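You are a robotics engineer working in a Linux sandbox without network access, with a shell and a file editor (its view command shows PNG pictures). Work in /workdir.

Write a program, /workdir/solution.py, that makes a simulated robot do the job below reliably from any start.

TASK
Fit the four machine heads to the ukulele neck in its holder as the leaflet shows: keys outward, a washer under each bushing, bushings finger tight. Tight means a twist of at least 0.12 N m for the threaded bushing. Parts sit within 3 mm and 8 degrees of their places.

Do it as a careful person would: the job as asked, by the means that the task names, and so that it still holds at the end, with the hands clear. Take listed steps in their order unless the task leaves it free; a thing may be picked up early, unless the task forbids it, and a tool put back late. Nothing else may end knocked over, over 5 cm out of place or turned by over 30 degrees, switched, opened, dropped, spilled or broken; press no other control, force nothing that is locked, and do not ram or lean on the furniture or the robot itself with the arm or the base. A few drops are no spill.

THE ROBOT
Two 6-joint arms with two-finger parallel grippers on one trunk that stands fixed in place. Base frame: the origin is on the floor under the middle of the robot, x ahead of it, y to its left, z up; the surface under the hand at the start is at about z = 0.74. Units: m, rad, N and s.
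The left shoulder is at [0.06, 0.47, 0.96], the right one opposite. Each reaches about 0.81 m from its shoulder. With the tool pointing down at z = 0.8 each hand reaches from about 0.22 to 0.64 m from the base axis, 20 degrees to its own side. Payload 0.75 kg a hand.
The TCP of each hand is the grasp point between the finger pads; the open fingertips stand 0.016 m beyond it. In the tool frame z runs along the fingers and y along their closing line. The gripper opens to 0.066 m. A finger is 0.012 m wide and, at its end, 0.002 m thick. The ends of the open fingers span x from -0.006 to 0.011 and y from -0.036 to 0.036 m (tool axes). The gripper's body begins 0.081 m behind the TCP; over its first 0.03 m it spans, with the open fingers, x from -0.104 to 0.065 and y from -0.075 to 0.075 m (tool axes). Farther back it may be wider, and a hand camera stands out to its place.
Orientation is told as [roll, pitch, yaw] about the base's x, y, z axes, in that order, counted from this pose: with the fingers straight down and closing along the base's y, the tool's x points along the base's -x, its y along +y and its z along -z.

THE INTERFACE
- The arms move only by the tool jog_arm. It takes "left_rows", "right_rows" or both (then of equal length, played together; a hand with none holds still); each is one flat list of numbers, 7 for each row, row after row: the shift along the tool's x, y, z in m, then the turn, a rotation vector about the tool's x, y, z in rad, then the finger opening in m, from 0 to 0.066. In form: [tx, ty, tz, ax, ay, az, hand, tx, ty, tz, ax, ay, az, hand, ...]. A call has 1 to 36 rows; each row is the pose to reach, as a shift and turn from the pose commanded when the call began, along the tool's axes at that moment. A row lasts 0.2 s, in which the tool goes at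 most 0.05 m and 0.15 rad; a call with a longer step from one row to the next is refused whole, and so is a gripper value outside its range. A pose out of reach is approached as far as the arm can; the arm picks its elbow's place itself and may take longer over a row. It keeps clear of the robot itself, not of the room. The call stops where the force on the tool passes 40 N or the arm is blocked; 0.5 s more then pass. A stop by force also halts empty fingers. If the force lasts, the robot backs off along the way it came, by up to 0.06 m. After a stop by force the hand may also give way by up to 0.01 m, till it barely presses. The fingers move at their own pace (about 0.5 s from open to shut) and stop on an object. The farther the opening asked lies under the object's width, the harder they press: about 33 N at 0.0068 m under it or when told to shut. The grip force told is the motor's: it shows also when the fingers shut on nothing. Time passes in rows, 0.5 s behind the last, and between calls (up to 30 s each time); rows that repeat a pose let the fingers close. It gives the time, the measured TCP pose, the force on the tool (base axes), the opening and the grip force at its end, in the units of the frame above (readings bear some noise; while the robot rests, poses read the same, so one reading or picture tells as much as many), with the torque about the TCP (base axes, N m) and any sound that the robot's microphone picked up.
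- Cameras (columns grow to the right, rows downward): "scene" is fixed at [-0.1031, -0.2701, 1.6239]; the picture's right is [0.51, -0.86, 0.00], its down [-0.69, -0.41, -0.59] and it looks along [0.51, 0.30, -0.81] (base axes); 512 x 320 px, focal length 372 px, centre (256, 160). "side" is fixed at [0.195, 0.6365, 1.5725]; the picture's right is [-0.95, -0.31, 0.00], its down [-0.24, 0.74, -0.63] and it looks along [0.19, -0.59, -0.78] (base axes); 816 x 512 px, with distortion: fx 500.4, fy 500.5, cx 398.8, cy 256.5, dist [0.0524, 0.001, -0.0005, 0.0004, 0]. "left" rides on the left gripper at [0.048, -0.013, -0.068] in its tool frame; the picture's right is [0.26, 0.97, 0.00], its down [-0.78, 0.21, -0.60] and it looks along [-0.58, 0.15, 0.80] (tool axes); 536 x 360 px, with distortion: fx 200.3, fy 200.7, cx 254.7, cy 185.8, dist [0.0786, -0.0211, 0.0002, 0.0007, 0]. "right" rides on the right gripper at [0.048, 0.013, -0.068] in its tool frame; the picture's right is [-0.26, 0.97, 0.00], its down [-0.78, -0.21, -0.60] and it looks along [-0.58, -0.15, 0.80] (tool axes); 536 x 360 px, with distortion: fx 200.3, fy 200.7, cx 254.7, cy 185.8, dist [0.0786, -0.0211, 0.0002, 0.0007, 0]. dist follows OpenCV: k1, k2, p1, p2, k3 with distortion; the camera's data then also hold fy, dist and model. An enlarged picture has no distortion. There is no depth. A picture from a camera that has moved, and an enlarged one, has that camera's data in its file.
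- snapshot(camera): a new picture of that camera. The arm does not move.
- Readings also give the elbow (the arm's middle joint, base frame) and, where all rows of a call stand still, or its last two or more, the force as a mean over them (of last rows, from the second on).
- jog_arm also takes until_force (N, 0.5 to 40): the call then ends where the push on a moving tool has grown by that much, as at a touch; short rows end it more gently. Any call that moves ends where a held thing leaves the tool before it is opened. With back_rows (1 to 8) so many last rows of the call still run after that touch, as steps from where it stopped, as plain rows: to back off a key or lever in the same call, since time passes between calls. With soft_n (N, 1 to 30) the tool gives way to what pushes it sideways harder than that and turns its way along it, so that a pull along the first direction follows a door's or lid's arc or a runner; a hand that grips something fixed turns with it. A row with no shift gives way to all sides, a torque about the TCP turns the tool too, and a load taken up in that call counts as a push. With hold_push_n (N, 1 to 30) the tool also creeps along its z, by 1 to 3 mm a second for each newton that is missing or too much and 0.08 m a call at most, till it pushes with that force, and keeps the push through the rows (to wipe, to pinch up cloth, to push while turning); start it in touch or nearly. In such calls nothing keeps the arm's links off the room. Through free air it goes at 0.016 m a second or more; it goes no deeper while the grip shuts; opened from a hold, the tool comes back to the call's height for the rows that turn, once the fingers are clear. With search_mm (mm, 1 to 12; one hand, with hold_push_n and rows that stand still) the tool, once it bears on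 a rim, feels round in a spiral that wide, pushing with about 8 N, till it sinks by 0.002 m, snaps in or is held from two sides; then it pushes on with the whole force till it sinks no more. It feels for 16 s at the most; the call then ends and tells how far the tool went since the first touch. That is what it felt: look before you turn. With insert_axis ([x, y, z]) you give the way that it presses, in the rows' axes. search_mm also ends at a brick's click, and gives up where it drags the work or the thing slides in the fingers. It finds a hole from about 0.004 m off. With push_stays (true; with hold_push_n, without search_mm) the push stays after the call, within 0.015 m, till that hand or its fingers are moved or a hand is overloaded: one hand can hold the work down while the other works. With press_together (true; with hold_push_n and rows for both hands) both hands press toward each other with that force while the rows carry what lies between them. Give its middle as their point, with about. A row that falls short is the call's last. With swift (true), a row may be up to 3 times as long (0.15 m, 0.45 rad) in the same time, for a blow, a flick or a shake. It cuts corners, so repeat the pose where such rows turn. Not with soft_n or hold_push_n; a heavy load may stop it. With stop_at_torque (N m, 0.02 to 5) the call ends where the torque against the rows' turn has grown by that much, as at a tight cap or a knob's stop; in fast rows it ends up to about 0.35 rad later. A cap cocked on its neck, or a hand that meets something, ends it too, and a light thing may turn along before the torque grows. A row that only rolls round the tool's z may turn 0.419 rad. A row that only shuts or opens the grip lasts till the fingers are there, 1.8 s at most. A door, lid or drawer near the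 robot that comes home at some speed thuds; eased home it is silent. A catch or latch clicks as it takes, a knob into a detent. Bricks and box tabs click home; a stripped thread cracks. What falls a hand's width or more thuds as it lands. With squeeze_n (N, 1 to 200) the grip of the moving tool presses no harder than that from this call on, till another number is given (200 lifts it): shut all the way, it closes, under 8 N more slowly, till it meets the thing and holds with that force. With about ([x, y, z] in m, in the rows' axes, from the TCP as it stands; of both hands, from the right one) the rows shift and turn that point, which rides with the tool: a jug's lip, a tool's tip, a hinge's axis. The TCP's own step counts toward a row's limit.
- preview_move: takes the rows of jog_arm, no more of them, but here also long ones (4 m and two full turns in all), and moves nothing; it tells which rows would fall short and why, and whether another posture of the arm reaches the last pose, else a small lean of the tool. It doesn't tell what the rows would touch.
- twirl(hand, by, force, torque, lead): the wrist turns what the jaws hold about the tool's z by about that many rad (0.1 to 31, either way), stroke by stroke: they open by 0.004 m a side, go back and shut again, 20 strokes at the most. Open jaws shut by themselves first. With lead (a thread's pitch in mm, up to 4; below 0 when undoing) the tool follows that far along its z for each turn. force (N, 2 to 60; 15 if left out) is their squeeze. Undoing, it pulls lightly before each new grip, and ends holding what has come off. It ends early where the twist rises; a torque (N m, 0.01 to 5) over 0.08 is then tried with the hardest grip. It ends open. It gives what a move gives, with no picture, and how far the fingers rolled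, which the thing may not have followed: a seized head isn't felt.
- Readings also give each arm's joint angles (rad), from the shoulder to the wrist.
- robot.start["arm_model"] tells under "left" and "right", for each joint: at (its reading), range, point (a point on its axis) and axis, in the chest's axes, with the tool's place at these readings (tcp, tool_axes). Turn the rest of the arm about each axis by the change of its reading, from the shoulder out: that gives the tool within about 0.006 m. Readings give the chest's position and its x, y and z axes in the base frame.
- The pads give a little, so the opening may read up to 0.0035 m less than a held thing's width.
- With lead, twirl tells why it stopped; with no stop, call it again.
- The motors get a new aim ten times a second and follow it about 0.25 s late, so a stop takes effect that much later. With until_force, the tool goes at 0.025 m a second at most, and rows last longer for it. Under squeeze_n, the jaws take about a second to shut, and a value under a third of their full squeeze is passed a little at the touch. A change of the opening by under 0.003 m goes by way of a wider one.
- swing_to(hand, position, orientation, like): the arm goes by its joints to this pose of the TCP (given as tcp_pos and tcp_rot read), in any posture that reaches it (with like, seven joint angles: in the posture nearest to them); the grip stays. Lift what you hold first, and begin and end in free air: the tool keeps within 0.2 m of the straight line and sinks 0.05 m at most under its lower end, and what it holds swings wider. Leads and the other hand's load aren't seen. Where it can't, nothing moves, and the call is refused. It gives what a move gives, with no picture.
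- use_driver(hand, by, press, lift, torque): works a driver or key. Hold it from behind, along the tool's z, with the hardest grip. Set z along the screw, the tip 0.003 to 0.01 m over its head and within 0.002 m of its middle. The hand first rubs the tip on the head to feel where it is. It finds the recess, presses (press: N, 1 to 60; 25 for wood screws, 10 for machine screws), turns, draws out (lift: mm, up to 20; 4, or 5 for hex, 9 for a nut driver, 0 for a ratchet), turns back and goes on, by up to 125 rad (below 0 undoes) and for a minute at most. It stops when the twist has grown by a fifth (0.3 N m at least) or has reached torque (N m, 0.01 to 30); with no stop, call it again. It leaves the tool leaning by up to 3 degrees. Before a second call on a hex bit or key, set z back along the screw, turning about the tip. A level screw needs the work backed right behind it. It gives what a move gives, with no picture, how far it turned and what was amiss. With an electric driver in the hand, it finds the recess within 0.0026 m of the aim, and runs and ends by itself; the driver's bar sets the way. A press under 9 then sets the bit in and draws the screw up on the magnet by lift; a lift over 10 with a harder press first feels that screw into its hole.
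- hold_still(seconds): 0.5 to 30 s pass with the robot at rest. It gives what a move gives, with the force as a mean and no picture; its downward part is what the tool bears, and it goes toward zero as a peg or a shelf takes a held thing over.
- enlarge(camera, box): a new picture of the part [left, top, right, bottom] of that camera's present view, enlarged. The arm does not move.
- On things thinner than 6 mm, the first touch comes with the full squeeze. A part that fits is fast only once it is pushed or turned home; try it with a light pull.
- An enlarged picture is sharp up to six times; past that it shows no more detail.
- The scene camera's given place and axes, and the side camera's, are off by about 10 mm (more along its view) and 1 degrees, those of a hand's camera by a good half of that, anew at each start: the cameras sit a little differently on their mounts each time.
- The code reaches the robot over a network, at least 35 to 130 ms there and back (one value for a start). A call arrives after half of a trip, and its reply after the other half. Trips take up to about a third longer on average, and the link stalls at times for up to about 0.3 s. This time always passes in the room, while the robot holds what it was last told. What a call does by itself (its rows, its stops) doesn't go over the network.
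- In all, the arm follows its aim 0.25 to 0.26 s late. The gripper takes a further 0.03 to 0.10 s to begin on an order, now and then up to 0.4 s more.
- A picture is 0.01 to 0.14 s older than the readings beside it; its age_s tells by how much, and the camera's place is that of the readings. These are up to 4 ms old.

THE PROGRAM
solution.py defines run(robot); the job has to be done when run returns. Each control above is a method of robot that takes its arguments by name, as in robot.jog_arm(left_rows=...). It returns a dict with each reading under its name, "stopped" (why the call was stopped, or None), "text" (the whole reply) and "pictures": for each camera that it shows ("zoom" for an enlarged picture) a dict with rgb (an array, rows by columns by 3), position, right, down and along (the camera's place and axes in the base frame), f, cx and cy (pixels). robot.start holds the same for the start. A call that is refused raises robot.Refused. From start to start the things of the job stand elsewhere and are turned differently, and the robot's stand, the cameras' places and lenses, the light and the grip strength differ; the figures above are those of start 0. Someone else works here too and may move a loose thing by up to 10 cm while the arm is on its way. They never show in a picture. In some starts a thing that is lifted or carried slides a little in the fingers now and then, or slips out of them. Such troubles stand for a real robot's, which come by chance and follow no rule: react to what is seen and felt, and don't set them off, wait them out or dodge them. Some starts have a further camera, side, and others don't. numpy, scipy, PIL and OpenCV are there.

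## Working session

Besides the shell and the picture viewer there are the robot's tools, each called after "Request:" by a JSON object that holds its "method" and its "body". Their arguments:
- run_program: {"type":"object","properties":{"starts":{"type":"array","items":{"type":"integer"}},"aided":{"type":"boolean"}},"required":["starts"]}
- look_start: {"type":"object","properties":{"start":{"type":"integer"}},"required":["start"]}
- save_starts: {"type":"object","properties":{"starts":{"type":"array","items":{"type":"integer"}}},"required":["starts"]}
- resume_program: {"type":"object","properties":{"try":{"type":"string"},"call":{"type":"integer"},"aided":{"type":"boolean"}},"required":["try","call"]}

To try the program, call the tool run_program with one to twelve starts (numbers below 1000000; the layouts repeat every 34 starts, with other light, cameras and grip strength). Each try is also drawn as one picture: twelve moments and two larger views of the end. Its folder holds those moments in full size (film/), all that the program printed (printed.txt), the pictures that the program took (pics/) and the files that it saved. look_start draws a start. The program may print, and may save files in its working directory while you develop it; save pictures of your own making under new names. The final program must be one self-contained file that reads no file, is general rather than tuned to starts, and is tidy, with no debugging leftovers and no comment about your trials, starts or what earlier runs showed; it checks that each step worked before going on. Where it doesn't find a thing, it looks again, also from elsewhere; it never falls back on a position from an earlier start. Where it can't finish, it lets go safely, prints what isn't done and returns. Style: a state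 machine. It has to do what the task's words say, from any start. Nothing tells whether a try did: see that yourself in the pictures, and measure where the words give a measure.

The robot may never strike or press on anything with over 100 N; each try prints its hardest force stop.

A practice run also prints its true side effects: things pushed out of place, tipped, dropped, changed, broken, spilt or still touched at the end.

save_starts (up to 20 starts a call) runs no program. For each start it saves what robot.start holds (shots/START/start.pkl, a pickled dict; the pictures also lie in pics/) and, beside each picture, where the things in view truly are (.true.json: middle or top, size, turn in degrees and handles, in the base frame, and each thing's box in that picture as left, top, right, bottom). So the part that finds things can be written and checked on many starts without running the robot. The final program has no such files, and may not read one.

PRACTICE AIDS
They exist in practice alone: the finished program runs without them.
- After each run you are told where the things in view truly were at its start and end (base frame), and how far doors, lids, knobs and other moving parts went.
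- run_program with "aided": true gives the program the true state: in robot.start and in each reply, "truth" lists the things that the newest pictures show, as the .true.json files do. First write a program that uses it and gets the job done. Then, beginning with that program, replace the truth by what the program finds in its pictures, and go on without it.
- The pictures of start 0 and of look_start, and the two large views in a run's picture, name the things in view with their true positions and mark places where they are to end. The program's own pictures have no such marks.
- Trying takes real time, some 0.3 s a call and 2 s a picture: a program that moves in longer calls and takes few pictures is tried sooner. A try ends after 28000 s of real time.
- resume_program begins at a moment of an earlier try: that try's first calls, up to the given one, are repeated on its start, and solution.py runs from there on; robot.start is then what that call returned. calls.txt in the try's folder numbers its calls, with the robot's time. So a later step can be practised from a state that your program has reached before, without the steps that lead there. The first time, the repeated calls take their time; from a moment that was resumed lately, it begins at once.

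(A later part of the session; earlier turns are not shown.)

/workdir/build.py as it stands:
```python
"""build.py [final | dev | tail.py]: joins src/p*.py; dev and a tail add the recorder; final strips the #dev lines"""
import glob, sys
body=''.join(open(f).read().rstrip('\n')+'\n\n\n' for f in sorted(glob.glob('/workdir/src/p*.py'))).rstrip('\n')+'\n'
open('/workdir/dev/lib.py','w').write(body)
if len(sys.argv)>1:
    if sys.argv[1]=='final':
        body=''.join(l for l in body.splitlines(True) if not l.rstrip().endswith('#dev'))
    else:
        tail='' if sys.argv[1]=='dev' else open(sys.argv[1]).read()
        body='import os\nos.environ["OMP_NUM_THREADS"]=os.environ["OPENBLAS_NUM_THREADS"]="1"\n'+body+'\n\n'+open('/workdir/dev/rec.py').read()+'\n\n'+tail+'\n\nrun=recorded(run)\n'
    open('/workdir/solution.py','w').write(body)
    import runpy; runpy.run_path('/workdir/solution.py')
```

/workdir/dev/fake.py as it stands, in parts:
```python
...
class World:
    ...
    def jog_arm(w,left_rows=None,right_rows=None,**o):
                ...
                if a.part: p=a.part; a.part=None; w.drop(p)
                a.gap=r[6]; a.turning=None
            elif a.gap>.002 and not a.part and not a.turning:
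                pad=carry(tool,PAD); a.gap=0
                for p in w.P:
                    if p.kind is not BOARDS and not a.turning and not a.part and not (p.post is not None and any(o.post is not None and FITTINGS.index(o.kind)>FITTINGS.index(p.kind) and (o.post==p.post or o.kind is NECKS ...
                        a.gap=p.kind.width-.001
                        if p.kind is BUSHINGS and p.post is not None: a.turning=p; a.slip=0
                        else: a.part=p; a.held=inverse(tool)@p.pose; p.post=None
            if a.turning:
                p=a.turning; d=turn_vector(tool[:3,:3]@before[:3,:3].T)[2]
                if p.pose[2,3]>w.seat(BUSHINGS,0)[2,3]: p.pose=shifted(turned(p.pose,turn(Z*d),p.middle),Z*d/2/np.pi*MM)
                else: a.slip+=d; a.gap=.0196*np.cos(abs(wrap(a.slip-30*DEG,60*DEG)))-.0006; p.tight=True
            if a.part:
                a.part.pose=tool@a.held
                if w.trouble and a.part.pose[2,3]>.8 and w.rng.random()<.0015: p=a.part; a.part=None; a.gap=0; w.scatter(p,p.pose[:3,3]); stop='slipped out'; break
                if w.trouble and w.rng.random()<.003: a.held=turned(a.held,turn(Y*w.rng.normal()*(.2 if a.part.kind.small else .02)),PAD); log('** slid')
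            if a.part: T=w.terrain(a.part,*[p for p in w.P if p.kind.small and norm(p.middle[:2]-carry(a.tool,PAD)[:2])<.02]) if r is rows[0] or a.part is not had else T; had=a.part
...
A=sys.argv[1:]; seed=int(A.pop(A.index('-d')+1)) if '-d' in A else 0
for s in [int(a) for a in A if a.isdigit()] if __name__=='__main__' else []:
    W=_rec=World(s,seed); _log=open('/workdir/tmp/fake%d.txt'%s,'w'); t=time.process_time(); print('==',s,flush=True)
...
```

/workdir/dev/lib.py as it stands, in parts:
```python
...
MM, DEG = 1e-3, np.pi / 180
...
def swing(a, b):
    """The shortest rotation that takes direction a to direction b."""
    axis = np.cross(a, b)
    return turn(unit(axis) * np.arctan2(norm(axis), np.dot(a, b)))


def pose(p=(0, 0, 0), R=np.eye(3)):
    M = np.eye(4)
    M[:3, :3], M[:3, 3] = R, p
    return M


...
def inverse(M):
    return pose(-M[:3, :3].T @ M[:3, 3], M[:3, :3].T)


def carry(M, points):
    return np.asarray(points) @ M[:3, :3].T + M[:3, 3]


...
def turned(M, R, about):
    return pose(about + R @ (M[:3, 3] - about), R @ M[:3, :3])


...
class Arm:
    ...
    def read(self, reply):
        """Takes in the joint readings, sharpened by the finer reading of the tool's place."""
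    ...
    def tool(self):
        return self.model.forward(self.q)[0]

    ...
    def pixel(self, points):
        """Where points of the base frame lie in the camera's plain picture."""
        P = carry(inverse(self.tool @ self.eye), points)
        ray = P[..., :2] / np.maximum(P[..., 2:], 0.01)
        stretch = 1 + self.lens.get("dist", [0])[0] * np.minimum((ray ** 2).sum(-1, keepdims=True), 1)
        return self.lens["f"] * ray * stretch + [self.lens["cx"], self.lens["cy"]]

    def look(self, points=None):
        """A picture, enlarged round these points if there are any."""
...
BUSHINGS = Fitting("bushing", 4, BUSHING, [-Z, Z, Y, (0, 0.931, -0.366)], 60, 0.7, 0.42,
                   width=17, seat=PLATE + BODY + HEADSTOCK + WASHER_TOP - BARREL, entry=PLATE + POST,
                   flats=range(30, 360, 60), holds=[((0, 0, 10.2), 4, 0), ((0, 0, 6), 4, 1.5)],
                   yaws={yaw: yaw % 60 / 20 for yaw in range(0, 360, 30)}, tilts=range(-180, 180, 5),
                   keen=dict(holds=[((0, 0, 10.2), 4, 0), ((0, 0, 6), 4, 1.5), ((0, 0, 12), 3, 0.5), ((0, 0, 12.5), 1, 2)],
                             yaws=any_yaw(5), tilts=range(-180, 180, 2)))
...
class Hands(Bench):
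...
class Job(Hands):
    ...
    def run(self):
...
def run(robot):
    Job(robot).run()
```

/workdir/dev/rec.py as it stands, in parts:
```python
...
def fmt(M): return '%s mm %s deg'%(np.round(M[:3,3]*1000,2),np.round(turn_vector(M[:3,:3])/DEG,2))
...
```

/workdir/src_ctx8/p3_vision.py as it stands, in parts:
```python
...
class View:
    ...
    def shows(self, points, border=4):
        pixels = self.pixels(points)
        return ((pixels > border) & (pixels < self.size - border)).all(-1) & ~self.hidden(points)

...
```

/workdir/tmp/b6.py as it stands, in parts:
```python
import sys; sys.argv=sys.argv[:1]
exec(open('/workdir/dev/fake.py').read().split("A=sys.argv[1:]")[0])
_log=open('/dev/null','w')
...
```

```bash
cd /workdir && cat src/p4_arm.py
```

```text
# ---------------------------------------------------------------------------------------------
# Arms
# ---------------------------------------------------------------------------------------------

JOINTS = [0, 1, 3, 4, 5, 6]
SHOULDER = np.eye(6)[1]
DOWN = np.diag([-1.0, 1.0, -1.0])
WIDE = 0.066
# The length of the upper arm and of the forearm, and the least slope that the shoulder allows the former.
LINK, LOWEST = 0.303, 0.21
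# How far friction makes each joint trail its command.
TRAIL = np.array([1.8, 14.0, 6.0, 2.5, 3.0, 3.0]) * 1e-3


class Setback(Exception):
    """A step did not work out; the job goes on from what it then finds."""


def attitude(yaw, tilt=0.0):
    """The tool's axes with the closing line level and the fingers tilted away from the camera."""
    return turn(Z * yaw) @ turn(-Y * tilt) @ DOWN


class Chain:
    """The kinematics of one arm: its joints' axes and its tool's pose at the readings zero."""

    def __init__(self, zero, points, axes, tool):
        self.zero, self.points, self.axes, self.tool = zero, points, axes, tool
        self.skew = np.cross(np.eye(3), axes[:, None])
        self.shoulder, self.hand = points[1], norm(tool[:3, 3] - points[4])

    def forward(self, q):
        """The tool's pose, and its Jacobian in base axes."""
        angle = (q - self.zero)[:, None, None]
        links = np.tile(np.eye(4), (6, 1, 1))
        links[:, :3, :3] += np.sin(angle) * self.skew + (1 - np.cos(angle)) * self.skew @ self.skew
        links[:, :3, 3] = self.points - np.einsum("nij,nj->ni", links[:, :3, :3], self.points)
        for i in range(1, 6):
            links[i] = links[i - 1] @ links[i]
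        M = links[5] @ self.tool
        axes = np.einsum("nij,nj->ni", links[:, :3, :3], self.axes)
        points = np.einsum("nij,nj->ni", links[:, :3, :3], self.points) + links[:, :3, 3]
        return M, np.hstack([np.cross(axes, M[:3, 3] - points), axes]).T

    def error(self, q, goal):
        M, J = self.forward(q)
        return np.r_[goal[:3, 3] - M[:3, 3], turn_vector(goal[:3, :3] @ M[:3, :3].T)], J

    def solve(self, goal, q):
        for _ in range(20):
            error, J = self.error(q, goal)
            step = np.linalg.solve(J.T @ J + 1e-6 * np.eye(6), J.T @ error)
            q = q + step * min(1.0, 0.3 / (abs(step).max() + 1e-9))
            q[2] = max(q[2], 0.3)
            if abs(step).max() < 1e-4:
                break
        return q


class Model:
    """Where an arm's tool and camera truly are at given readings.

    The errors are six joint offsets, four sags under gravity, the camera's mount and each joint's seat.
    """

    SPREAD = np.r_[np.array([1, 1, 1, 3, 3, 3]) * DEG, [1 * DEG] * 4, [6 * MM] * 3, [0.6 * DEG] * 3,
                   [0.5 * MM] * 3, [0.5 * DEG] * 3, ([0.5 * MM] * 3 + [0.15 * DEG] * 3) * 5]

    def __init__(self, chain, mount, errors):
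        self.offsets, self.sags, self.eye = errors[:6], np.r_[0, errors[6:10], 0], mount @ nudge(errors[10:16])
        M, points, axes = np.eye(4), [], []
        for point, axis, seat in zip(chain.points, chain.axes, errors[16:].reshape(6, 6)):
            M = M @ pose(point) @ nudge(seat) @ pose(-point)
            points.append(carry(M, point))
            axes.append(M[:3, :3] @ axis)
        self.chain = Chain(chain.zero, np.array(points), np.array(axes), M @ chain.tool)

    def bend(self, q):
        """What the links' true angles have beyond the readings q."""
        return self.offsets + self.sags * self.chain.forward(q)[1][2]

    def forward(self, q):
        return self.chain.forward(q + self.bend(q))

    def solve(self, goal, near):
        bend = self.bend(near)
        links = self.chain.solve(goal, near + bend)
        return links - self.bend(links - bend)


class Arm:
    """One arm, driven in true poses: it makes up for its model's errors and its joints' friction."""

    def __init__(self, robot, side):
        start = robot.start
        self.robot, self.side, self.sign = robot, side, 1 if side == "left" else -1
        chest, told = pose(start["chest position"], np.array(start["chest axes"]).T), start["arm_model"][side]
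        zero, points, axes = (np.array(told[name])[JOINTS] for name in ("at", "point", "axis"))
        self.chain = Chain(zero, carry(chest, points), unit(axes) @ chest[:3, :3].T,
                           chest @ squared(told["tcp"], told["tool_axes"]))
        self.read(start)
        self.command, self.lead, self.opening = self.q.copy(), np.zeros(6), min(self.gap, WIDE)
        self.part = self.held = self.picked_at = None
        self.lens = start["pictures"][side]
        self.mount = inverse(self.chain.forward(self.q)[0]) @ camera_pose(self.lens)
        self.model = Model(self.chain, self.mount, 0 * Model.SPREAD)

    def read(self, reply):
        """Takes in the joint readings, sharpened by the finer reading of the tool's place."""
        roll, pitch, yaw = reply[self.side + "_tcp_rot"]
        R = turn(Z * yaw) @ turn(Y * pitch) @ turn(X * roll) @ DOWN
        self.q = np.array(reply[self.side + "_joint angles"])[JOINTS]
        self.gap = reply[self.side + "_finger_gap"]
        error, J = self.chain.error(self.q, pose(reply[self.side + "_tcp_pos"], R))
        weighted = J.T * np.array([100, 100, 100, 1, 1, 1])
        self.q = self.q + np.linalg.solve(weighted @ J + 0.2 * np.eye(6), weighted @ error)

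    @property
    def tool(self):
        return self.model.forward(self.q)[0]

    @property
    def load(self):
        """The pose of the part that the hand holds."""
        return self.tool @ self.held

    @property
    def eye(self):
        """The camera's pose in the tool frame."""
        return self.model.eye

    def wrist(self, tool):
        """The wrist's middle, from the shoulder."""
        return tool[..., :3, 3] - self.chain.hand * tool[..., :3, 2] - self.chain.shoulder

    def twist(self, tool):
        """The tool's yaw about its own axis, counted from the arm's bearing."""
        upright = swing(tool[:3, 2], -Z) @ tool[:3, :3]
        return wrap(heading(-upright[:, 0]) - heading(self.wrist(tool)))

    def spare(self, tools):
        """How much farther out the wrist can go before the elbow is nearly straight or the shoulder is at its end."""
        wrist = self.wrist(tools)
        out = np.maximum(norm(wrist[..., :2]) - LINK * np.cos(LOWEST), 0)
        down = np.maximum(LINK * np.sin(LOWEST) - wrist[..., 2], 0)
        return np.minimum(2 * LINK - 6 * MM - norm(wrist), LINK - np.hypot(out, down))

    def reaches(self, tools, margin=0.0):
        """Which of these tool poses the arm takes well away from its limits."""
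        wrist = self.wrist(tools)
        span = norm(wrist)
        out = unit(wrist * [1, 1, 0])
        slope = np.arcsin(wrist[..., 2] / span) - np.arccos(np.minimum(span / (2 * LINK), 1))
        forearm = out * np.cos(slope)[..., None] + Z * np.sin(slope)[..., None]
        across = np.cross(Z, out)
        under = np.cross(across, forearm)
        fingers = tools[..., :3, 2]
        bent = (fingers * under).sum(-1)
        rolled = np.arctan2((fingers * across).sum(-1), bent)
        pitch_axis = unit(np.cross(forearm, fingers))
        return ((self.spare(tools) > 6 * MM + margin) & (norm(wrist[..., :2]) > 0.17) & (span > 0.2)
                & (bent > 0.27 + 20 * margin) & (abs(rolled) < 1.1) & ((fingers * forearm).sum(-1) > -0.45)
                & ((tools[..., :3, 1] * pitch_axis).sum(-1) > np.cos(2.8 - 20 * margin)))

    def call(self, control, **options):
        try:
            reply = getattr(self.robot, control)(**options)
        except self.robot.Refused as refusal:
            raise Setback(str(refusal)) from refusal
        self.read(reply)
        return reply

    def drive(self, joints, openings=None, learn=1.0, **options):
        """Runs through a list of joint readings.

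        learn is the share of the final miss that later moves make up for; in touch it must be 0.
        """
        if openings is None:
            openings = [self.opening] * len(joints)
        before, aims = self.command - self.lead, []
        for q in joints:
            moves = abs(q - before) > 2e-4
            self.lead = np.where(moves, np.sign(q - before) * TRAIL, self.lead)
            before = np.where(moves, q, before)
            aims.append(before + self.lead)
        self.send(aims, openings, **options)
        self.command = self.command + learn * (self.q + self.lead - self.command)

    def send(self, aims, openings, **options):
        """Sends a list of joint commands as they are, but for splitting long steps and long lists."""
        pending = list(zip(aims, openings))
        while pending:
            origin = self.chain.forward(self.command)[0]
            last, before, rows = self.command, origin, []
            while pending and len(rows) < 36 and norm(six(inverse(origin) @ before)[3:]) < 2.6:
                aim, opening = pending[0]
                M = self.chain.forward(aim)[0]
                step = six(inverse(before) @ M)
                if norm(step[:3]) > 0.048 or norm(step[3:]) > 0.142:
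                    pending.insert(0, ((last + aim) / 2, opening))
                    continue
                rows.append([*six(inverse(origin) @ M), opening])
                last, before = pending.pop(0)[0], M
            reply = self.call("jog_arm", **{self.side + "_rows": np.ravel(rows).tolist()}, **options)
            self.command, self.opening = last, rows[-1][6]
            short = re.findall(r"short by ([\d.]+) m", reply["text"])
            if reply["stopped"] or max(map(float, short), default=0) > 3 * MM:
                self.command, self.lead = self.q.copy(), np.zeros(6)
                raise Setback(reply["stopped"] or f"the {self.side} arm fell short")

    def line(self, a, b, pace):
        """Poses from a to b, with the wrist in reach and the last joint away from its ends."""
        twists = self.twist(a), self.twist(b)
        spin = twists[1] + heading(self.wrist(b)) - twists[0] - heading(self.wrist(a))
        swung = norm(b[:3, 2] - a[:3, 2])
        steps = int(np.ceil(max(norm(b[:3, 3] - a[:3, 3]) / pace, np.hypot(spin, swung) / 0.115, 1)))
        upright = swing(a[:3, 2], -Z) @ a[:3, :3]
        for t in np.arange(1, steps) / steps:
            R = swing(-Z, unit(a[:3, 2] * (1 - t) + b[:3, 2] * t)) @ turn(Z * spin * t) @ upright
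            yield self.within_reach(pose(a[:3, 3] * (1 - t) + b[:3, 3] * t, R))
        yield b

    def within_reach(self, tool):
        return shifted(tool, unit(self.wrist(tool) * [1, 1, 0]) * min(0.0, 1.1 * self.spare(tool)))

    def path(self, goals, pace):
        joints, here = [self.q], self.tool
        for goal in goals:
            for M in self.line(here, goal, pace):
                joints.append(self.model.solve(M, joints[-1]))
                if norm(six(inverse(M) @ self.model.forward(joints[-1])[0])) > 0.01:
                    raise Setback(f"the way is out of the {self.side} arm's reach")
            here = goal
        return joints[1:]

    def move(self, *goals, pace=0.04, opening=None, **options):
        joints = self.path(goals, pace)
        joints.append(joints[-1])
        self.drive(joints, [self.opening if opening is None else opening] * len(joints), **options)

    def levers(self, point):
        """The Jacobian of a point of the tool frame."""
        tool, J = self.model.forward(self.q)
        J[:3] += np.cross(J[3:].T, tool[:3, :3] @ point).T
        return J

    def wrist_step(self, J, shift):
        """The joint changes by which the wrist, which has the least friction, makes a level shift."""
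        return np.r_[0, 0, 0, np.linalg.solve(J[[0, 1, 5], 3:], np.r_[shift[:2], 0])]

    def sink(self, point, depth):
        """Lowers a point of the tool frame; what it meets, it presses lightly.

        The first millimetres follow the arc of the shoulder alone, which no friction can bend.
        """
        J, joints = self.levers(point), [1, 3, 4, 5]
        arc, plumb = -SHOULDER / J[2, 1], np.zeros(6)
        plumb[joints] = np.linalg.solve(J[[0, 1, 2, 5]][:, joints], [0, 0, -1, 0])
        depths = [*np.linspace(0, depth, int(depth / (2.5 * MM)) + 2)[1:], depth, depth]
        self.drive([self.command - self.lead + arc * min(d, 6 * MM) + plumb * max(d - 6 * MM, 0) for d in depths], learn=0)

    def hover(self, target, point, within, above=0.0, height=1.5 * MM, tries=14):
        """Corrects the hand at rest until a point of the tool frame is so far above a target on the shoulder's arc."""
        made_up = np.zeros(3)
        for attempt in range(tries):
            J = self.levers(point)
            arc = J[:3, 1] / J[2, 1]
            miss = target + arc * above - carry(self.tool, point)
            aside = miss - arc * miss[2]
            log('  hover', (aside + Z * miss[2]) * -1000)  #dev
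            if norm(aside) < within * (1 + attempt / tries) and abs(miss[2]) < height:
                break
            made_up += miss
            if norm(made_up) > 0.02 + norm(miss):
                raise Setback(f"something holds the {self.side} hand back")
            if norm(aside) > 3 * MM:
                self.move(shifted(self.tool, miss))
                continue
            step, aims = self.wrist_step(J, aside * (0.8 if norm(aside) > 1.5 * MM else 0.5)), []
            if abs(miss[2]) > 0.8 * height:
                step += SHOULDER * 0.8 * (miss[2] - J[2] @ step) / J[2, 1]
                aims = [self.command - self.lead + step + SHOULDER * np.sign(step[1]) * TRAIL] * 3
            aims.append(self.command - self.lead + step)
            self.lead = np.zeros(6)
            self.send(aims, [self.opening] * len(aims))

    def grip(self, opening, **options):
        """Sets the fingers and waits for them."""
        self.send([self.command] * 2, [opening] * 2, **options)

    def lift(self, by, pace=0.01):
        self.move(self.within_reach(shifted(self.tool, Z * by)), pace=pace)

    def pixel(self, points):
        """Where points of the base frame lie in the camera's plain picture."""
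        P = carry(inverse(self.tool @ self.eye), points)
        ray = P[..., :2] / np.maximum(P[..., 2:], 0.01)
        stretch = 1 + self.lens.get("dist", [0])[0] * np.minimum((ray ** 2).sum(-1, keepdims=True), 1)
        return self.lens["f"] * ray * stretch + [self.lens["cx"], self.lens["cy"]]

    def look(self, points=None):
        """A picture, enlarged round these points if there are any."""
        size = np.array(self.lens["rgb"].shape[1::-1], float)
        low, high = np.zeros(2), size
        if points is not None:
            pixels = np.clip(self.pixel(points), 0, size)
            half = size / 2 * np.clip((np.ptp(pixels, axis=0) / size).max(), 1 / 6, 1)
            middle = np.clip((pixels.min(0) + pixels.max(0)) / 2, half, size - half)
            low, high = middle - half, middle + half
        reply = self.robot.enlarge(camera=self.side, box=[int(round(v)) for v in (*low, *high)])
        fingers = hand_solids(self.gap + 2.5 * MM * (self.part is not None))
        return View(reply["pictures"]["zoom"], self.tool @ self.eye, [(fingers, self.tool)])
```

```bash
cd /workdir && cat > tmp/d17.py <<'EOF'
import sys
sys.argv=['x']
src=open('/workdir/dev/fake.py').read().replace("if __name__=='__main__' else []","if 0 else []")
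exec(src)
W=_rec=World(17,0); _log=open('/workdir/tmp/fake17.txt','w')
old=Hands.check_hold
def ch(self,arm,steady=False):
    a=W.arms[arm.side]
    print('world part',a.part and a.part.kind.name,'turning',a.turning, 'gap',a.gap)
    if a.part: print(fmt(inverse(a.part.pose)@arm.load), fmt(arm.held))
    kind=arm.part.kind
    view = arm.look(carry(arm.load, kind.shape.middle + (kind.shape.corners - kind.shape.middle) * 1.5))
    P=carry(arm.load,kind.shape.points); print('share',view.shows(P).mean(), arm.pixel(P).min(0),arm.pixel(P).max(0))
    raise SystemExit
Hands.check_hold=ch
run(W)
EOF
python3 build.py && python3 tmp/d17.py; cat src/p3_vision.py | head -110
```

```text
world part bushing turning None gap 0.016
[-0.54 -1.    0.21] mm [ 0. -0. 30.] deg [12.06  1.   24.11] mm [130.96 -75.61 -50.27] deg
share 0.99 [237.68 128.61] [279.14 168.11]
# ---------------------------------------------------------------------------------------------
# Vision
# ---------------------------------------------------------------------------------------------


def camera_pose(picture):
    return squared(picture["position"], [picture["right"], picture["down"], picture["along"]])


def sample(image, pixels):
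    pixels = pixels.astype(np.float32)
    return cv2.remap(image, pixels[..., 0], pixels[..., 1], cv2.INTER_LINEAR, borderMode=cv2.BORDER_REPLICATE)


def slopes(image):
    return [cv2.Sobel(image, -1, *order, scale=1 / 8) for order in ((1, 0), (0, 1))]


class View:
    """An undistorted picture with its camera's pose and the things that stand in its way."""

    def __init__(self, picture, camera, blockers=()):
        self.rgb, self.f, self.camera = picture["rgb"], picture["f"], camera
        self.centre = np.array([picture["cx"], picture["cy"]]) - 0.5
        self.size = np.array(self.rgb.shape[1::-1])
        self.blockers, self.cache = list(blockers), {}

    def image(self, blur):
        return cv2.GaussianBlur(np.log(self.rgb.astype(np.float32) + 12), (0, 0), blur)

    def gradient(self, blur):
        """The slopes of the log colours, scaled to a step's height, and the level of their noise."""
        if blur not in self.cache:
            field = np.dstack(slopes(self.image(blur))) * np.float32(2.5 * np.hypot(blur, 0.7))
            self.cache = {blur: (field, np.quantile(norm(field[::5, ::5]), 0.35))}
        return self.cache[blur]

    def hidden(self, points):
        hidden = np.zeros(len(points), bool)
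        for solids, M in self.blockers:
            hidden |= hidden_by(solids, carry(inverse(M), points), carry(inverse(M), self.camera[:3, 3]))
        return hidden

    def pixels(self, points):
        P = carry(inverse(self.camera), points)
        return self.f * P[..., :2] / np.maximum(P[..., 2:], 1e-4) + self.centre

    def shows(self, points, border=4):
        pixels = self.pixels(points)
        return ((pixels > border) & (pixels < self.size - border)).all(-1) & ~self.hidden(points)

    def grey(self, shape, M):
        """Whether a shape's upper faces look like metal there, and not like wood."""
        points = carry(M, np.vstack([0.85 * solid.upper + 0.15 * solid.upper.mean(0) for solid in shape.solids]))
        colours = np.log(sample(self.rgb, self.pixels(points)[None])[0] + 12.0)
        return np.median(colours[:, 0] - colours[:, 2]) < 0.48

    def edges(self, shape, M, reach):
        """For each seen point of a shape: its Jacobian, the way to the nearest edge, a weight."""
        index = shape.seen(carry(inverse(M), self.camera[:3, 3]))
        index = index[self.shows(carry(M, shape.points[index]))]
        if len(index) < 4:
            return np.zeros((0, 6)), np.zeros(0), np.zeros(0), np.zeros(0)
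        points = carry(M, shape.points[index])
        pixels = self.pixels(points)
        along = unit(self.pixels(points + 1e-4 * shape.tangents[index] @ M[:3, :3].T) - pixels)
        across = along[:, ::-1] * [1, -1]
        scale = carry(inverse(self.camera), points)[:, 2] / self.f
        wide = max(reach / np.median(scale), 1.5)
        field, noise = self.gradient(1.0 if wide < 7 else 1.8)
        steps = np.linspace(-1, 1, 2 * int(min(2 * wide, 16)) + 3) * (wide + 0.5)
        line = pixels[:, None] + across[:, None] * steps[:, None]
        slope = sum(sample(field, line + along[:, None] * k) for k in (-2, 0, 2)).reshape(*line.shape, 3) / 3
        strength = norm(np.einsum("nkdc,nd->nkc", slope, across))
        skew = norm(np.einsum("nkdc,nd->nkc", slope, along))
        floor = 0.012 + 1.2 * noise
        peaks = (strength > np.roll(strength, 1, 1)) & (strength >= np.roll(strength, -1, 1))
        merit = peaks * (skew < 0.45 * strength) * np.clip(strength / floor - 1, 0, None)
        merit = (merit / (merit + 2))[:, 1:-1]
        rows = np.arange(len(index))
        best = (merit * np.exp(-(steps[1:-1] / wide) ** 2)).argmax(1)
        a, b, c = (strength[rows, best + k] for k in range(3))
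        offset = steps[best + 1] + (steps[1] - steps[0]) * np.clip((a - c) / np.minimum(a - 2 * b + c, -1e-9) / 2, -1, 1)
        normal = np.c_[across, -(across * (pixels - self.centre)).sum(1) / self.f] @ self.camera[:3, :3].T
        return (np.c_[normal, np.cross(points - M[:3, 3], normal)], offset * scale,
                np.minimum(3 * merit[rows, best], 1), shape.lengths[index])


class Fit:
    """A shape's pose, refined on the edges in some views.

    spread says how far the first guess may be off, along and about the given axes; reaches say, in
    millimetres, how far the edges are sought in each round. quality is the share of them that match.
    """

    def __init__(self, views, shape, guess, spread, reaches, axes=np.eye(3)):
        both = np.kron(np.eye(2), axes)
        prior = both @ np.diag(1 / np.square(spread)) @ both.T
        M = guess
        for reach in np.array(reaches) * MM:
            J, offset, found, length = map(np.concatenate, zip(*(view.edges(shape, M, reach) for view in views)))
            off = np.r_[M[:3, 3] - guess[:3, 3], turn_vector(M[:3, :3] @ guess[:3, :3].T)]
            step = np.zeros(6)
            for width in (0.8, 0.55, 0.4, 0.3):
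                miss = (offset - J @ step) / (width * reach)
                weight = found * length / (1 + miss ** 2) ** 2 / (4 * MM * (0.3 * reach) ** 2)
                self.information = J.T * weight @ J
                step = np.linalg.solve(self.information + prior, J.T @ (weight * offset) - prior @ off)
            M = pose(M[:3, 3] + step[:3], turn(step[3:]) @ M[:3, :3])
        self.pose, self.length = M, length.sum()
```

```bash
cd /workdir && python3 - <<'EOF'
s=open('dev/fake.py').read()
old="                        else: a.part=p; a.held=inverse(tool)@p.pose; p.post=None\n"
new="""                        else:
                            if p.kind is BUSHINGS: p.pose=turned(p.pose,swing(max((p.pose[:3,:3]@f for f in p.kind.flats),key=tool[:3,1].dot),tool[:3,1]),pad)
                            a.part=p; a.held=inverse(tool)@p.pose; p.post=None
"""
assert old in s
open('dev/fake.py','w').write(s.replace(old,new))
EOF
(python3 dev/fake.py 17 0 2 4 6 8 10 14 > tmp/fa.txt 2>&1 &) ; python3 dev/fake.py 1 3 5 7 9 11 13 18 > tmp/fb.txt 2>&1; sleep 20; cut -c1-230 tmp/fa.txt tmp/fb.txt
```

```text
== 17
Done: all parts are fitted and the bushings are tight.
   sh 1.141 wp 0.39 calls 1039 pics 224 sim 1710 cpu 41 fitted 13 tight 4 relays 6 maxcost 11.7 spanner [('l', '25'), ('l', '14'), ('l', '14'), ('l', '5')] hits {}
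== 0
Done: all parts are fitted and the bushings are tight.
   sh 1.060 wp 0.34 calls 922 pics 201 sim 1560 cpu 31 fitted 13 tight 4 relays 0 maxcost 4.2 spanner [('r', '20'), ('l', '14'), ('r', '14'), ('l', '5')] hits {}
== 2
Done: all parts are fitted and the bushings are tight.
   sh 1.051 wp 0.50 calls 903 pics 198 sim 1533 cpu 29 fitted 13 tight 4 relays 0 maxcost 4.2 spanner [('r', '20'), ('l', '14'), ('r', '10'), ('l', '5')] hits {}
== 4
Not done - bushing: 1 not fitted.
   sh 1.100 wp 0.45 calls 901 pics 195 sim 1457 cpu 47 fitted 12 tight 3 relays 9 maxcost 35.0 spanner [('l', '14'), ('l', '5'), ('l', '5')] hits {}
== 6
Done: all parts are fitted and the bushings are tight.
   sh 0.981 wp 0.41 calls 914 pics 200 sim 1536 cpu 28 fitted 13 tight 4 relays 0 maxcost 3.6 spanner [('r', '20'), ('l', '14'), ('r', '14'), ('l', '5')] hits {}
== 8
Done: all parts are fitted and the bushings are tight.
   sh 1.101 wp 0.38 calls 1019 pics 219 sim 1706 cpu 37 fitted 13 tight 4 relays 5 maxcost 11.8 spanner [('l', '25'), ('l', '14'), ('l', '14'), ('l', '5')] hits {}
== 10
Done: all parts are fitted and the bushings are tight.
   sh 1.065 wp 0.34 calls 911 pics 197 sim 1518 cpu 29 fitted 13 tight 4 relays 0 maxcost 5.5 spanner [('r', '20'), ('l', '14'), ('r', '14'), ('l', '5')] hits {}
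== 14
Done: all parts are fitted and the bushings are tight.
   sh 0.987 wp 0.34 calls 912 pics 198 sim 1526 cpu 29 fitted 13 tight 4 relays 0 maxcost 3.8 spanner [('r', '20'), ('l', '14'), ('r', '14'), ('l', '5')] hits {}
== 1
Done: all parts are fitted and the bushings are tight.
   sh 1.109 wp 0.34 calls 1034 pics 227 sim 1708 cpu 37 fitted 13 tight 4 relays 6 maxcost 13.7 spanner [('l', '25'), ('l', '14'), ('l', '14'), ('l', '5')] hits {268: np.float64(-4.4)}
== 3
/workdir/dev/lib.py:1963: RuntimeWarning: invalid value encountered in arccos
  m = self.move; log('PLAN', m.part.kind.name, m.arm.side, 'post', m.post, 'cost %.1f' % m.cost, 'held' if m.arm.part else 'from %s lean %.0f tilt %.0f' % (m.part.middle * 1000, lean(m.part.pose) / DEG, np.arccos(-(m.part.pose @ m
Choose: no bushing can be taken to its place.
Choose: no bushing can be taken to its place.
Choose: no bushing can be taken to its place.
Choose: no bushing can be taken to its place.
Choose: no bushing can be taken to its place.
Choose: no bushing can be taken to its place.
Choose: no bushing can be taken to its place.
Choose: no bushing can be taken to its place.
Not done - bushing: 1 not fitted.
   sh 1.092 wp 0.44 calls 1025 pics 292 sim 1602 cpu 57 fitted 12 tight 3 relays 1 maxcost 15.9 spanner [('l', '14'), ('l', '10'), ('l', '5')] hits {}
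== 5
Done: all parts are fitted and the bushings are tight.
   sh 1.111 wp 0.34 calls 992 pics 218 sim 2107 cpu 33 fitted 13 tight 4 relays 3 maxcost 12.8 spanner [('r', '45'), ('r', '35'), ('l', '35'), ('l', '25')] hits {}
== 7
Done: all parts are fitted and the bushings are tight.
   sh 1.106 wp 0.37 calls 1005 pics 220 sim 1649 cpu 37 fitted 13 tight 4 relays 4 maxcost 7.0 spanner [('l', '5'), ('l', '0'), ('l', '0'), ('l', '0')] hits {}
== 9
Done: all parts are fitted and the bushings are tight.
   sh 1.101 wp 0.36 calls 1045 pics 228 sim 1715 cpu 35 fitted 13 tight 4 relays 6 maxcost 11.5 spanner [('l', '25'), ('l', '14'), ('l', '14'), ('l', '5')] hits {}
== 11
Done: all parts are fitted and the bushings are tight.
   sh 1.076 wp 0.38 calls 909 pics 201 sim 1530 cpu 29 fitted 13 tight 4 relays 0 maxcost 3.8 spanner [('r', '20'), ('l', '14'), ('r', '14'), ('l', '5')] hits {}
== 13
Done: all parts are fitted and the bushings are tight.
   sh 1.000 wp 0.44 calls 923 pics 201 sim 1554 cpu 30 fitted 13 tight 4 relays 1 maxcost 7.3 spanner [('r', '20'), ('l', '14'), ('r', '14'), ('l', '5')] hits {}
== 18
Done: all parts are fitted and the bushings are tight.
   sh 1.111 wp 0.38 calls 972 pics 212 sim 1598 cpu 33 fitted 13 tight 4 relays 3 maxcost 10.1 spanner [('l', '14'), ('l', '5'), ('l', '5'), ('l', '0')] hits {}
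```

```bash
cd /workdir && for n in 3 4; do echo == $n; grep -E "PLAN bushing|SETBACK|\] down|inhand bushing" tmp/fake$n.txt | cut -c1-170 | tail -32; done
```

```text
== 3
[462] PLAN bushing right post 1 cost 1.5 from [ 497.98 -227.92  746.67] lean 0 tilt 20 to [433.33  35.09 782.6 ] lean 0
[470] inhand bushing merit 0.80 0.016 [-0.1  -0.13  0.17] mm [ 0.  0. -0.] deg
[470] PLAN bushing right post 1 cost 1.0 held to [433.33  35.09 782.6 ] lean 0
[473] inhand bushing merit 0.80 0.016 [-0.15  0.12 -0.24] mm [-0.  0.  0.] deg
[622] PLAN bushing right post 2 cost 6.2 from [ 210.05 -129.75  746.73] lean 0 tilt 35 to [480.05  88.47 782.6 ] lean 0
[631] inhand bushing merit 0.80 0.016 [ 0.03 -0.    0.03] mm [-0.  0.  0.] deg
[631] PLAN bushing right post 2 cost 4.3 held to [480.05  88.47 782.6 ] lean 0
[634] inhand bushing merit 0.80 0.016 [ 0.27  0.1  -0.19] mm [ 0.  0. -0.] deg
[781] PLAN bushing right post None cost 15.9 from [ 397.6  -122.46  748.58] lean 90 tilt 10 to [296.86  66.34 745.39] lean 69
[789] inhand bushing merit 0.80 0.016 [ 0.27 -0.11 -0.3 ] mm [ 0.  0. -0.] deg
[793] SETBACK no bushing can be taken to its place
[815] PLAN bushing right post None cost 0.1 from [ 397.61 -122.56  749.68] lean 90 tilt 2 KEEN
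[822] inhand bushing merit 0.80 0.016 [-0.12 -0.1  -0.13] mm [0. 0. 0.] deg
[826] SETBACK no bushing can be taken to its place
[848] PLAN bushing right post None cost 0.1 from [ 397.61 -122.69  749.71] lean 90 tilt 2 KEEN
[855] inhand bushing merit 0.80 0.016 [-0.31  0.17 -0.1 ] mm [ 0.  0. -0.] deg
[859] SETBACK no bushing can be taken to its place
[881] PLAN bushing right post None cost 0.1 from [ 397.32 -122.72  749.9 ] lean 90 tilt nan KEEN
[888] inhand bushing merit 0.80 0.016 [-0.04 -0.14 -0.15] mm [0. 0. 0.] deg
[892] SETBACK no bushing can be taken to its place
[914] PLAN bushing right post None cost 0.1 from [ 397.75 -122.5   749.67] lean 90 tilt 4 KEEN
[921] inhand bushing merit 0.80 0.016 [-0.13 -0.01  0.24] mm [ 0.  0. -0.] deg
[925] SETBACK no bushing can be taken to its place
[947] PLAN bushing right post None cost 0.2 from [ 397.75 -122.47  749.85] lean 90 tilt 4 KEEN
[954] inhand bushing merit 0.80 0.016 [0.1  0.01 0.14] mm [ 0.  0. -0.] deg
[958] SETBACK no bushing can be taken to its place
[980] PLAN bushing right post None cost 0.1 from [ 397.44 -122.57  749.95] lean 90 tilt 2 KEEN
[987] inhand bushing merit 0.80 0.016 [ 0.12 -0.02  0.17] mm [0. 0. 0.] deg
[991] SETBACK no bushing can be taken to its place
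[1013] PLAN bushing right post None cost 0.3 from [ 397.48 -122.73  749.9 ] lean 90 tilt 6 KEEN
[1020] inhand bushing merit 0.80 0.016 [-0.15 -0.1   0.02] mm [ 0.  0. -0.] deg
[1024] SETBACK no bushing can be taken to its place
== 4
[792] inhand bushing merit 0.80 0.016 [ 0.19 -0.01  0.06] mm [0. 0. 0.] deg
[796] down [0.99 0.04 1.35] mm [-0.    0.21  0.02] deg
[798] PLAN bushing right post None cost 29.1 from [ 410.   -139.29  746.75] lean 180 tilt 50 to [ 483.38 -155.14  748.5 ] lean 90
[806] inhand bushing merit 0.80 0.016 [0.07 0.09 0.15] mm [-0. -0. -0.] deg
[806] PLAN bushing right post None cost 35.0 held to [ 410.   -139.29  753.5 ] lean 180
[809] inhand bushing merit 0.80 0.016 [-0.08  0.17  0.1 ] mm [0. 0. 0.] deg
[813] down [0.99 0.06 1.35] mm [-0.    0.21  0.02] deg
[815] PLAN bushing right post None cost 29.1 from [ 410.   -139.29  746.75] lean 180 tilt 50 to [ 483.38 -155.14  748.5 ] lean 90
[823] inhand bushing merit 0.80 0.016 [-0.04 -0.05 -0.28] mm [-0. -0. -0.] deg
[823] PLAN bushing right post None cost 35.0 held to [ 410.   -139.29  753.5 ] lean 180
[826] inhand bushing merit 0.80 0.016 [ 0.04 -0.    0.39] mm [0. 0. 0.] deg
[830] down [0.97 0.08 1.34] mm [-0.01  0.21  0.03] deg
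[832] PLAN bushing right post None cost 29.1 from [ 410.   -139.29  746.75] lean 180 tilt 50 to [ 483.38 -155.14  748.5 ] lean 90
[840] inhand bushing merit 0.80 0.016 [-0.11 -0.01  0.11] mm [-0. -0. -0.] deg
[840] PLAN bushing right post None cost 35.0 held to [ 410.   -139.29  753.5 ] lean 180
[843] inhand bushing merit 0.80 0.016 [-0.05 -0.04 -0.03] mm [0. 0. 0.] deg
[847] down [0.98 0.04 1.33] mm [-0.01  0.21  0.02] deg
[849] PLAN bushing right post None cost 29.1 from [ 410.   -139.29  746.75] lean 180 tilt 50 to [ 483.38 -155.14  748.5 ] lean 90
[857] inhand bushing merit 0.80 0.016 [ 0.07 -0.08  0.04] mm [-0. -0. -0.] deg
[857] PLAN bushing right post None cost 35.0 held to [ 410.   -139.29  753.5 ] lean 180
[860] inhand bushing merit 0.80 0.016 [ 0.01 -0.18 -0.15] mm [0. 0. 0.] deg
[864] down [0.97 0.08 1.34] mm [-0.01  0.21  0.03] deg
[866] PLAN bushing right post None cost 29.1 from [ 410.   -139.29  746.75] lean 180 tilt 50 to [ 483.38 -155.14  748.5 ] lean 90
[874] inhand bushing merit 0.80 0.016 [ 0.07 -0.18  0.29] mm [-0. -0. -0.] deg
[874] PLAN bushing right post None cost 35.0 held to [ 410.   -139.29  753.5 ] lean 180
[877] inhand bushing merit 0.80 0.016 [ 0.05 -0.08 -0.05] mm [0. 0. 0.] deg
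[881] down [ 1.01 -0.01  1.33] mm [-0.01  0.21  0.01] deg
[883] PLAN bushing right post None cost 29.1 from [ 410.   -139.29  746.75] lean 180 tilt 50 to [ 483.38 -155.14  748.5 ] lean 90
[891] inhand bushing merit 0.80 0.016 [0.1  0.04 0.08] mm [-0. -0. -0.] deg
[891] PLAN bushing right post None cost 35.0 held to [ 410.   -139.29  753.5 ] lean 180
[894] inhand bushing merit 0.80 0.016 [-0.07  0.04 -0.01] mm [0. 0. 0.] deg
[898] down [0.96 0.12 1.35] mm [-0.    0.21  0.03] deg
```

```bash
cd /workdir && for f in runs/03[2-4]*/log.txt; do grep -A40 -E "PLAN bushing.*from.*lean (9|8|7|6)[0-9] " $f | grep -E "PLAN|\] gap|inhand|SETBACK|\] down" | cut -c1-150 | sed "s|^|$(basename $(dirname $f)) |" ; done | head -70; sed -n '/def stops/,/^$/p' src/p7_bench.py
```

```text
032_start6 [1185] PLAN bushing right post 3 cost 13.9 from [ 536.78 -336.77  749.06] lean 90 tilt 45 to [433.55  45.51 783.22] lean 0
032_start6 [1189] SETBACK the bushing is no longer there
034_start71 [1081] PLAN bushing right post 3 cost 12.4 from [ 390.12 -132.07  749.27] lean 90 tilt 45 to [434.12  89.02 783.45] lean 0
034_start71 [1088] gap 0.0185 [ 0.46 -0.29  0.65] mm [ 0.16  0.26 -0.4 ] deg
034_start71 [1090] inhand bushing merit 0.96 0.0185 [-0.11  0.31 -0.47] mm [0.03 0.01 0.06] deg
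034_start71 [1090] PLAN bushing right post 3 cost 5.5 held to [434.12  89.02 783.45] lean 0
034_start71 [1094] inhand bushing merit 0.80 0.0185 [ 0.02 -0.27  0.65] mm [-0.16  0.32  0.06] deg
034_start83 [1333] PLAN bushing left post None cost 22.1 from [331.83 374.85 771.65] lean 90 tilt 10 to [326.86  70.06 744.55] lean 69
034_start83 [1336] SETBACK the bushing is no longer there
034_start83 [1337] PLAN bushing left post None cost 22.8 from [337.67 246.77 771.61] lean 90 tilt 0 to [286.86 130.06 744.55] lean 69
034_start83 [1340] SETBACK the bushing is no longer there
034_start83 [1341] PLAN bushing right post None cost 24.8 from [ 531.77 -400.32  747.62] lean 90 tilt 5 to [324.56   8.64 744.55] lean 69
034_start83 [1345] SETBACK the bushing is no longer there
034_start83 [1346] PLAN bushing right post None cost 42.1 from [ 426.01 -219.15  746.03] lean 180 tilt 10 to [260.    -4.5  752.66] lean 180
034_start83 [1355] gap 0.0161 [-0.52 -0.08 -0.7 ] mm [ 0.41 -0.32  0.52] deg
034_start83 [1357] inhand bushing merit 0.71 0.0161 [-0.01 -0.49  0.39] mm [-0.17 -0.5  -1.16] deg
034_start83 [1357] PLAN bushing right post None cost 32.5 held to [260.    -4.5  752.66] lean 180
034_start83 [1360] inhand bushing merit 0.56 0.0161 [ 0.04 -0.04  0.14] mm [-0.09 -0.15 -0.27] deg
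034_start83 [1364] down [-0.46 -0.68 -0.48] mm [0.07 0.02 0.13] deg
034_start83 [1366] PLAN bushing left post None cost 28.3 from [260.    -4.5  745.91] lean 180 tilt 50 to [326.62  69.65 747.67] lean 90
034_start83 [1374] gap 0.0184 [-0.36  1.28  0.65] mm [-0.36 -0.07  0.1 ] deg
034_start83 [1376] inhand bushing merit 0.84 0.0184 [-0.01 -0.17  0.68] mm [ 0.33 -0.14 -0.53] deg
034_start83 [1376] PLAN bushing left post None cost 19.1 held to [333.38  81.34 747.67] lean 90
034_start83 [1380] inhand bushing merit 0.75 0.0184 [0.07 0.48 0.13] mm [-0.02 -0.15 -0.04] deg
034_start83 [1382] down [0.44 0.14 0.79] mm [0.36 0.43 0.12] deg
034_start83 [1384] PLAN bushing left post 3 cost 13.0 from [330.    75.5  747.67] lean 90 tilt 40 to [487.14  90.71 781.76] lean 0
034_start83 [1391] gap 0.0184 [0.3  0.35 0.22] mm [ 0.21  0.35 -0.14] deg
034_start83 [1393] inhand bushing merit 0.84 0.0184 [ 0.05  0.68 -0.33] mm [-0.03 -0.28  0.38] deg
034_start83 [1393] PLAN bushing left post 3 cost 6.0 held to [487.14  90.71 781.76] lean 0
034_start83 [1397] inhand bushing merit 0.64 0.0184 [-0.27  1.35 -0.3 ] mm [ 0.78 -0.29 -0.24] deg
    def stops(self, kind, steepest):
        """Poses in which a part may be put down: washers on the board's ridges, the others on the free table."""
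        board, terrain = self.loose(BOARDS)[0], self.terrain()
        if kind is WASHERS:
            ridges = [board.pose @ pose(point) for point in at(RIDGES, 18)]
            return [level(M[:3, 3], yaw) for M in ridges for yaw in np.arange(0, 360, 10) * DEG
                    if not any(part.kind.small and norm(part.middle - M[:3, 3]) < 0.025 and part not in self.in_hand()
                               for part in self.parts)]
        free = (terrain.heights <= terrain.table + MM).astype(np.uint8)
        clear = cv2.distanceTransform(free, cv2.DIST_L2, 5) * terrain.GRAIN
        low, high = self.holder[:2, 3] + FREE_TABLE
        grid = np.mgrid[max(low[0], 0.25):high[0]:0.01, low[1]:high[1]:0.01].reshape(2, -1).T
        room = clear[tuple(np.round((grid - terrain.LOW) / terrain.GRAIN).astype(int).T)] - kind.shape.size - 0.015
        merit, spots = np.where(room > 0, np.minimum(room, 0.035) - 0.15 * norm(grid - [0.33, 0]), -np.inf), []
        while len(spots) < 7 and merit.max() > -np.inf:
            spots.append(np.r_[grid[merit.argmax()], terrain.table])
            merit[norm(grid - spots[-1][:2]) < 0.07] = -np.inf
        rests = [shifted(rest, -carry(rest, kind.shape.middle) * [1, 1, 0]) for rest in kind.rests if lean(rest) < steepest]
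        return [level(spot, yaw) @ rest for spot in spots for rest in rests for yaw in np.arange(0, 360, 30) * DEG]
```

```bash
cd /workdir && python3 - <<'EOF'
s=open('dev/fake.py').read()
old="                            if p.kind is BUSHINGS: p.pose=turned("
new="""                            if p.kind is BUSHINGS and max((p.pose[:3,:3]@f)@tool[:3,1] for f in p.kind.flats)<np.cos(22*DEG): a.gap=.0185
                            elif p.kind is BUSHINGS: p.pose=turned("""
assert old in s
open('dev/fake.py','w').write(s.replace(old,new))
EOF
(python3 dev/fake.py 17 4 12 > tmp/fa.txt 2>&1 &) ; python3 dev/fake.py 3 19 16 15 > tmp/fb.txt 2>&1; cut -c1-230 tmp/fa.txt tmp/fb.txt; python3 build.py dev
```

```text
== 17
Done: all parts are fitted and the bushings are tight.
   sh 1.141 wp 0.39 calls 1039 pics 224 sim 1710 cpu 40 fitted 13 tight 4 relays 6 maxcost 11.7 spanner [('l', '25'), ('l', '14'), ('l', '14'), ('l', '5')] hits {}
== 4
Done: all parts are fitted and the bushings are tight.
   sh 1.093 wp 0.44 calls 968 pics 206 sim 1645 cpu 39 fitted 13 tight 4 relays 3 maxcost 34.7 spanner [('l', '14'), ('l', '5'), ('l', '5'), ('l', '0')] hits {}
== 12
Done: all parts are fitted and the bushings are tight.
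   sh 1.137 wp 0.30 calls 1018 pics 220 sim 1685 cpu 42 fitted 13 tight 4 relays 6 maxcost 17.8 spanner [('l', '10'), ('l', '5'), ('l', '5'), ('l', '0')] hits {}
== 3
Done: all parts are fitted and the bushings are tight.
   sh 1.092 wp 0.32 calls 968 pics 210 sim 1666 cpu 36 fitted 13 tight 4 relays 2 maxcost 15.9 spanner [('l', '14'), ('l', '10'), ('l', '5'), ('l', '0')] hits {}
== 19
Done: all parts are fitted and the bushings are tight.
   sh 1.160 wp 0.46 calls 1005 pics 217 sim 1666 cpu 39 fitted 13 tight 4 relays 5 maxcost 11.1 spanner [('l', '25'), ('l', '14'), ('l', '14'), ('l', '5')] hits {}
== 16
Done: all parts are fitted and the bushings are tight.
   sh 1.121 wp 0.34 calls 940 pics 207 sim 1738 cpu 30 fitted 13 tight 4 relays 1 maxcost 10.1 spanner [('l', '35'), ('r', '25'), ('l', '25'), ('r', '14')] hits {}
== 15
Done: all parts are fitted and the bushings are tight.
   sh 1.066 wp 0.49 calls 1000 pics 214 sim 1673 cpu 40 fitted 13 tight 4 relays 5 maxcost 34.4 spanner [('l', '25'), ('l', '14'), ('l', '14'), ('l', '5')] hits {}
```

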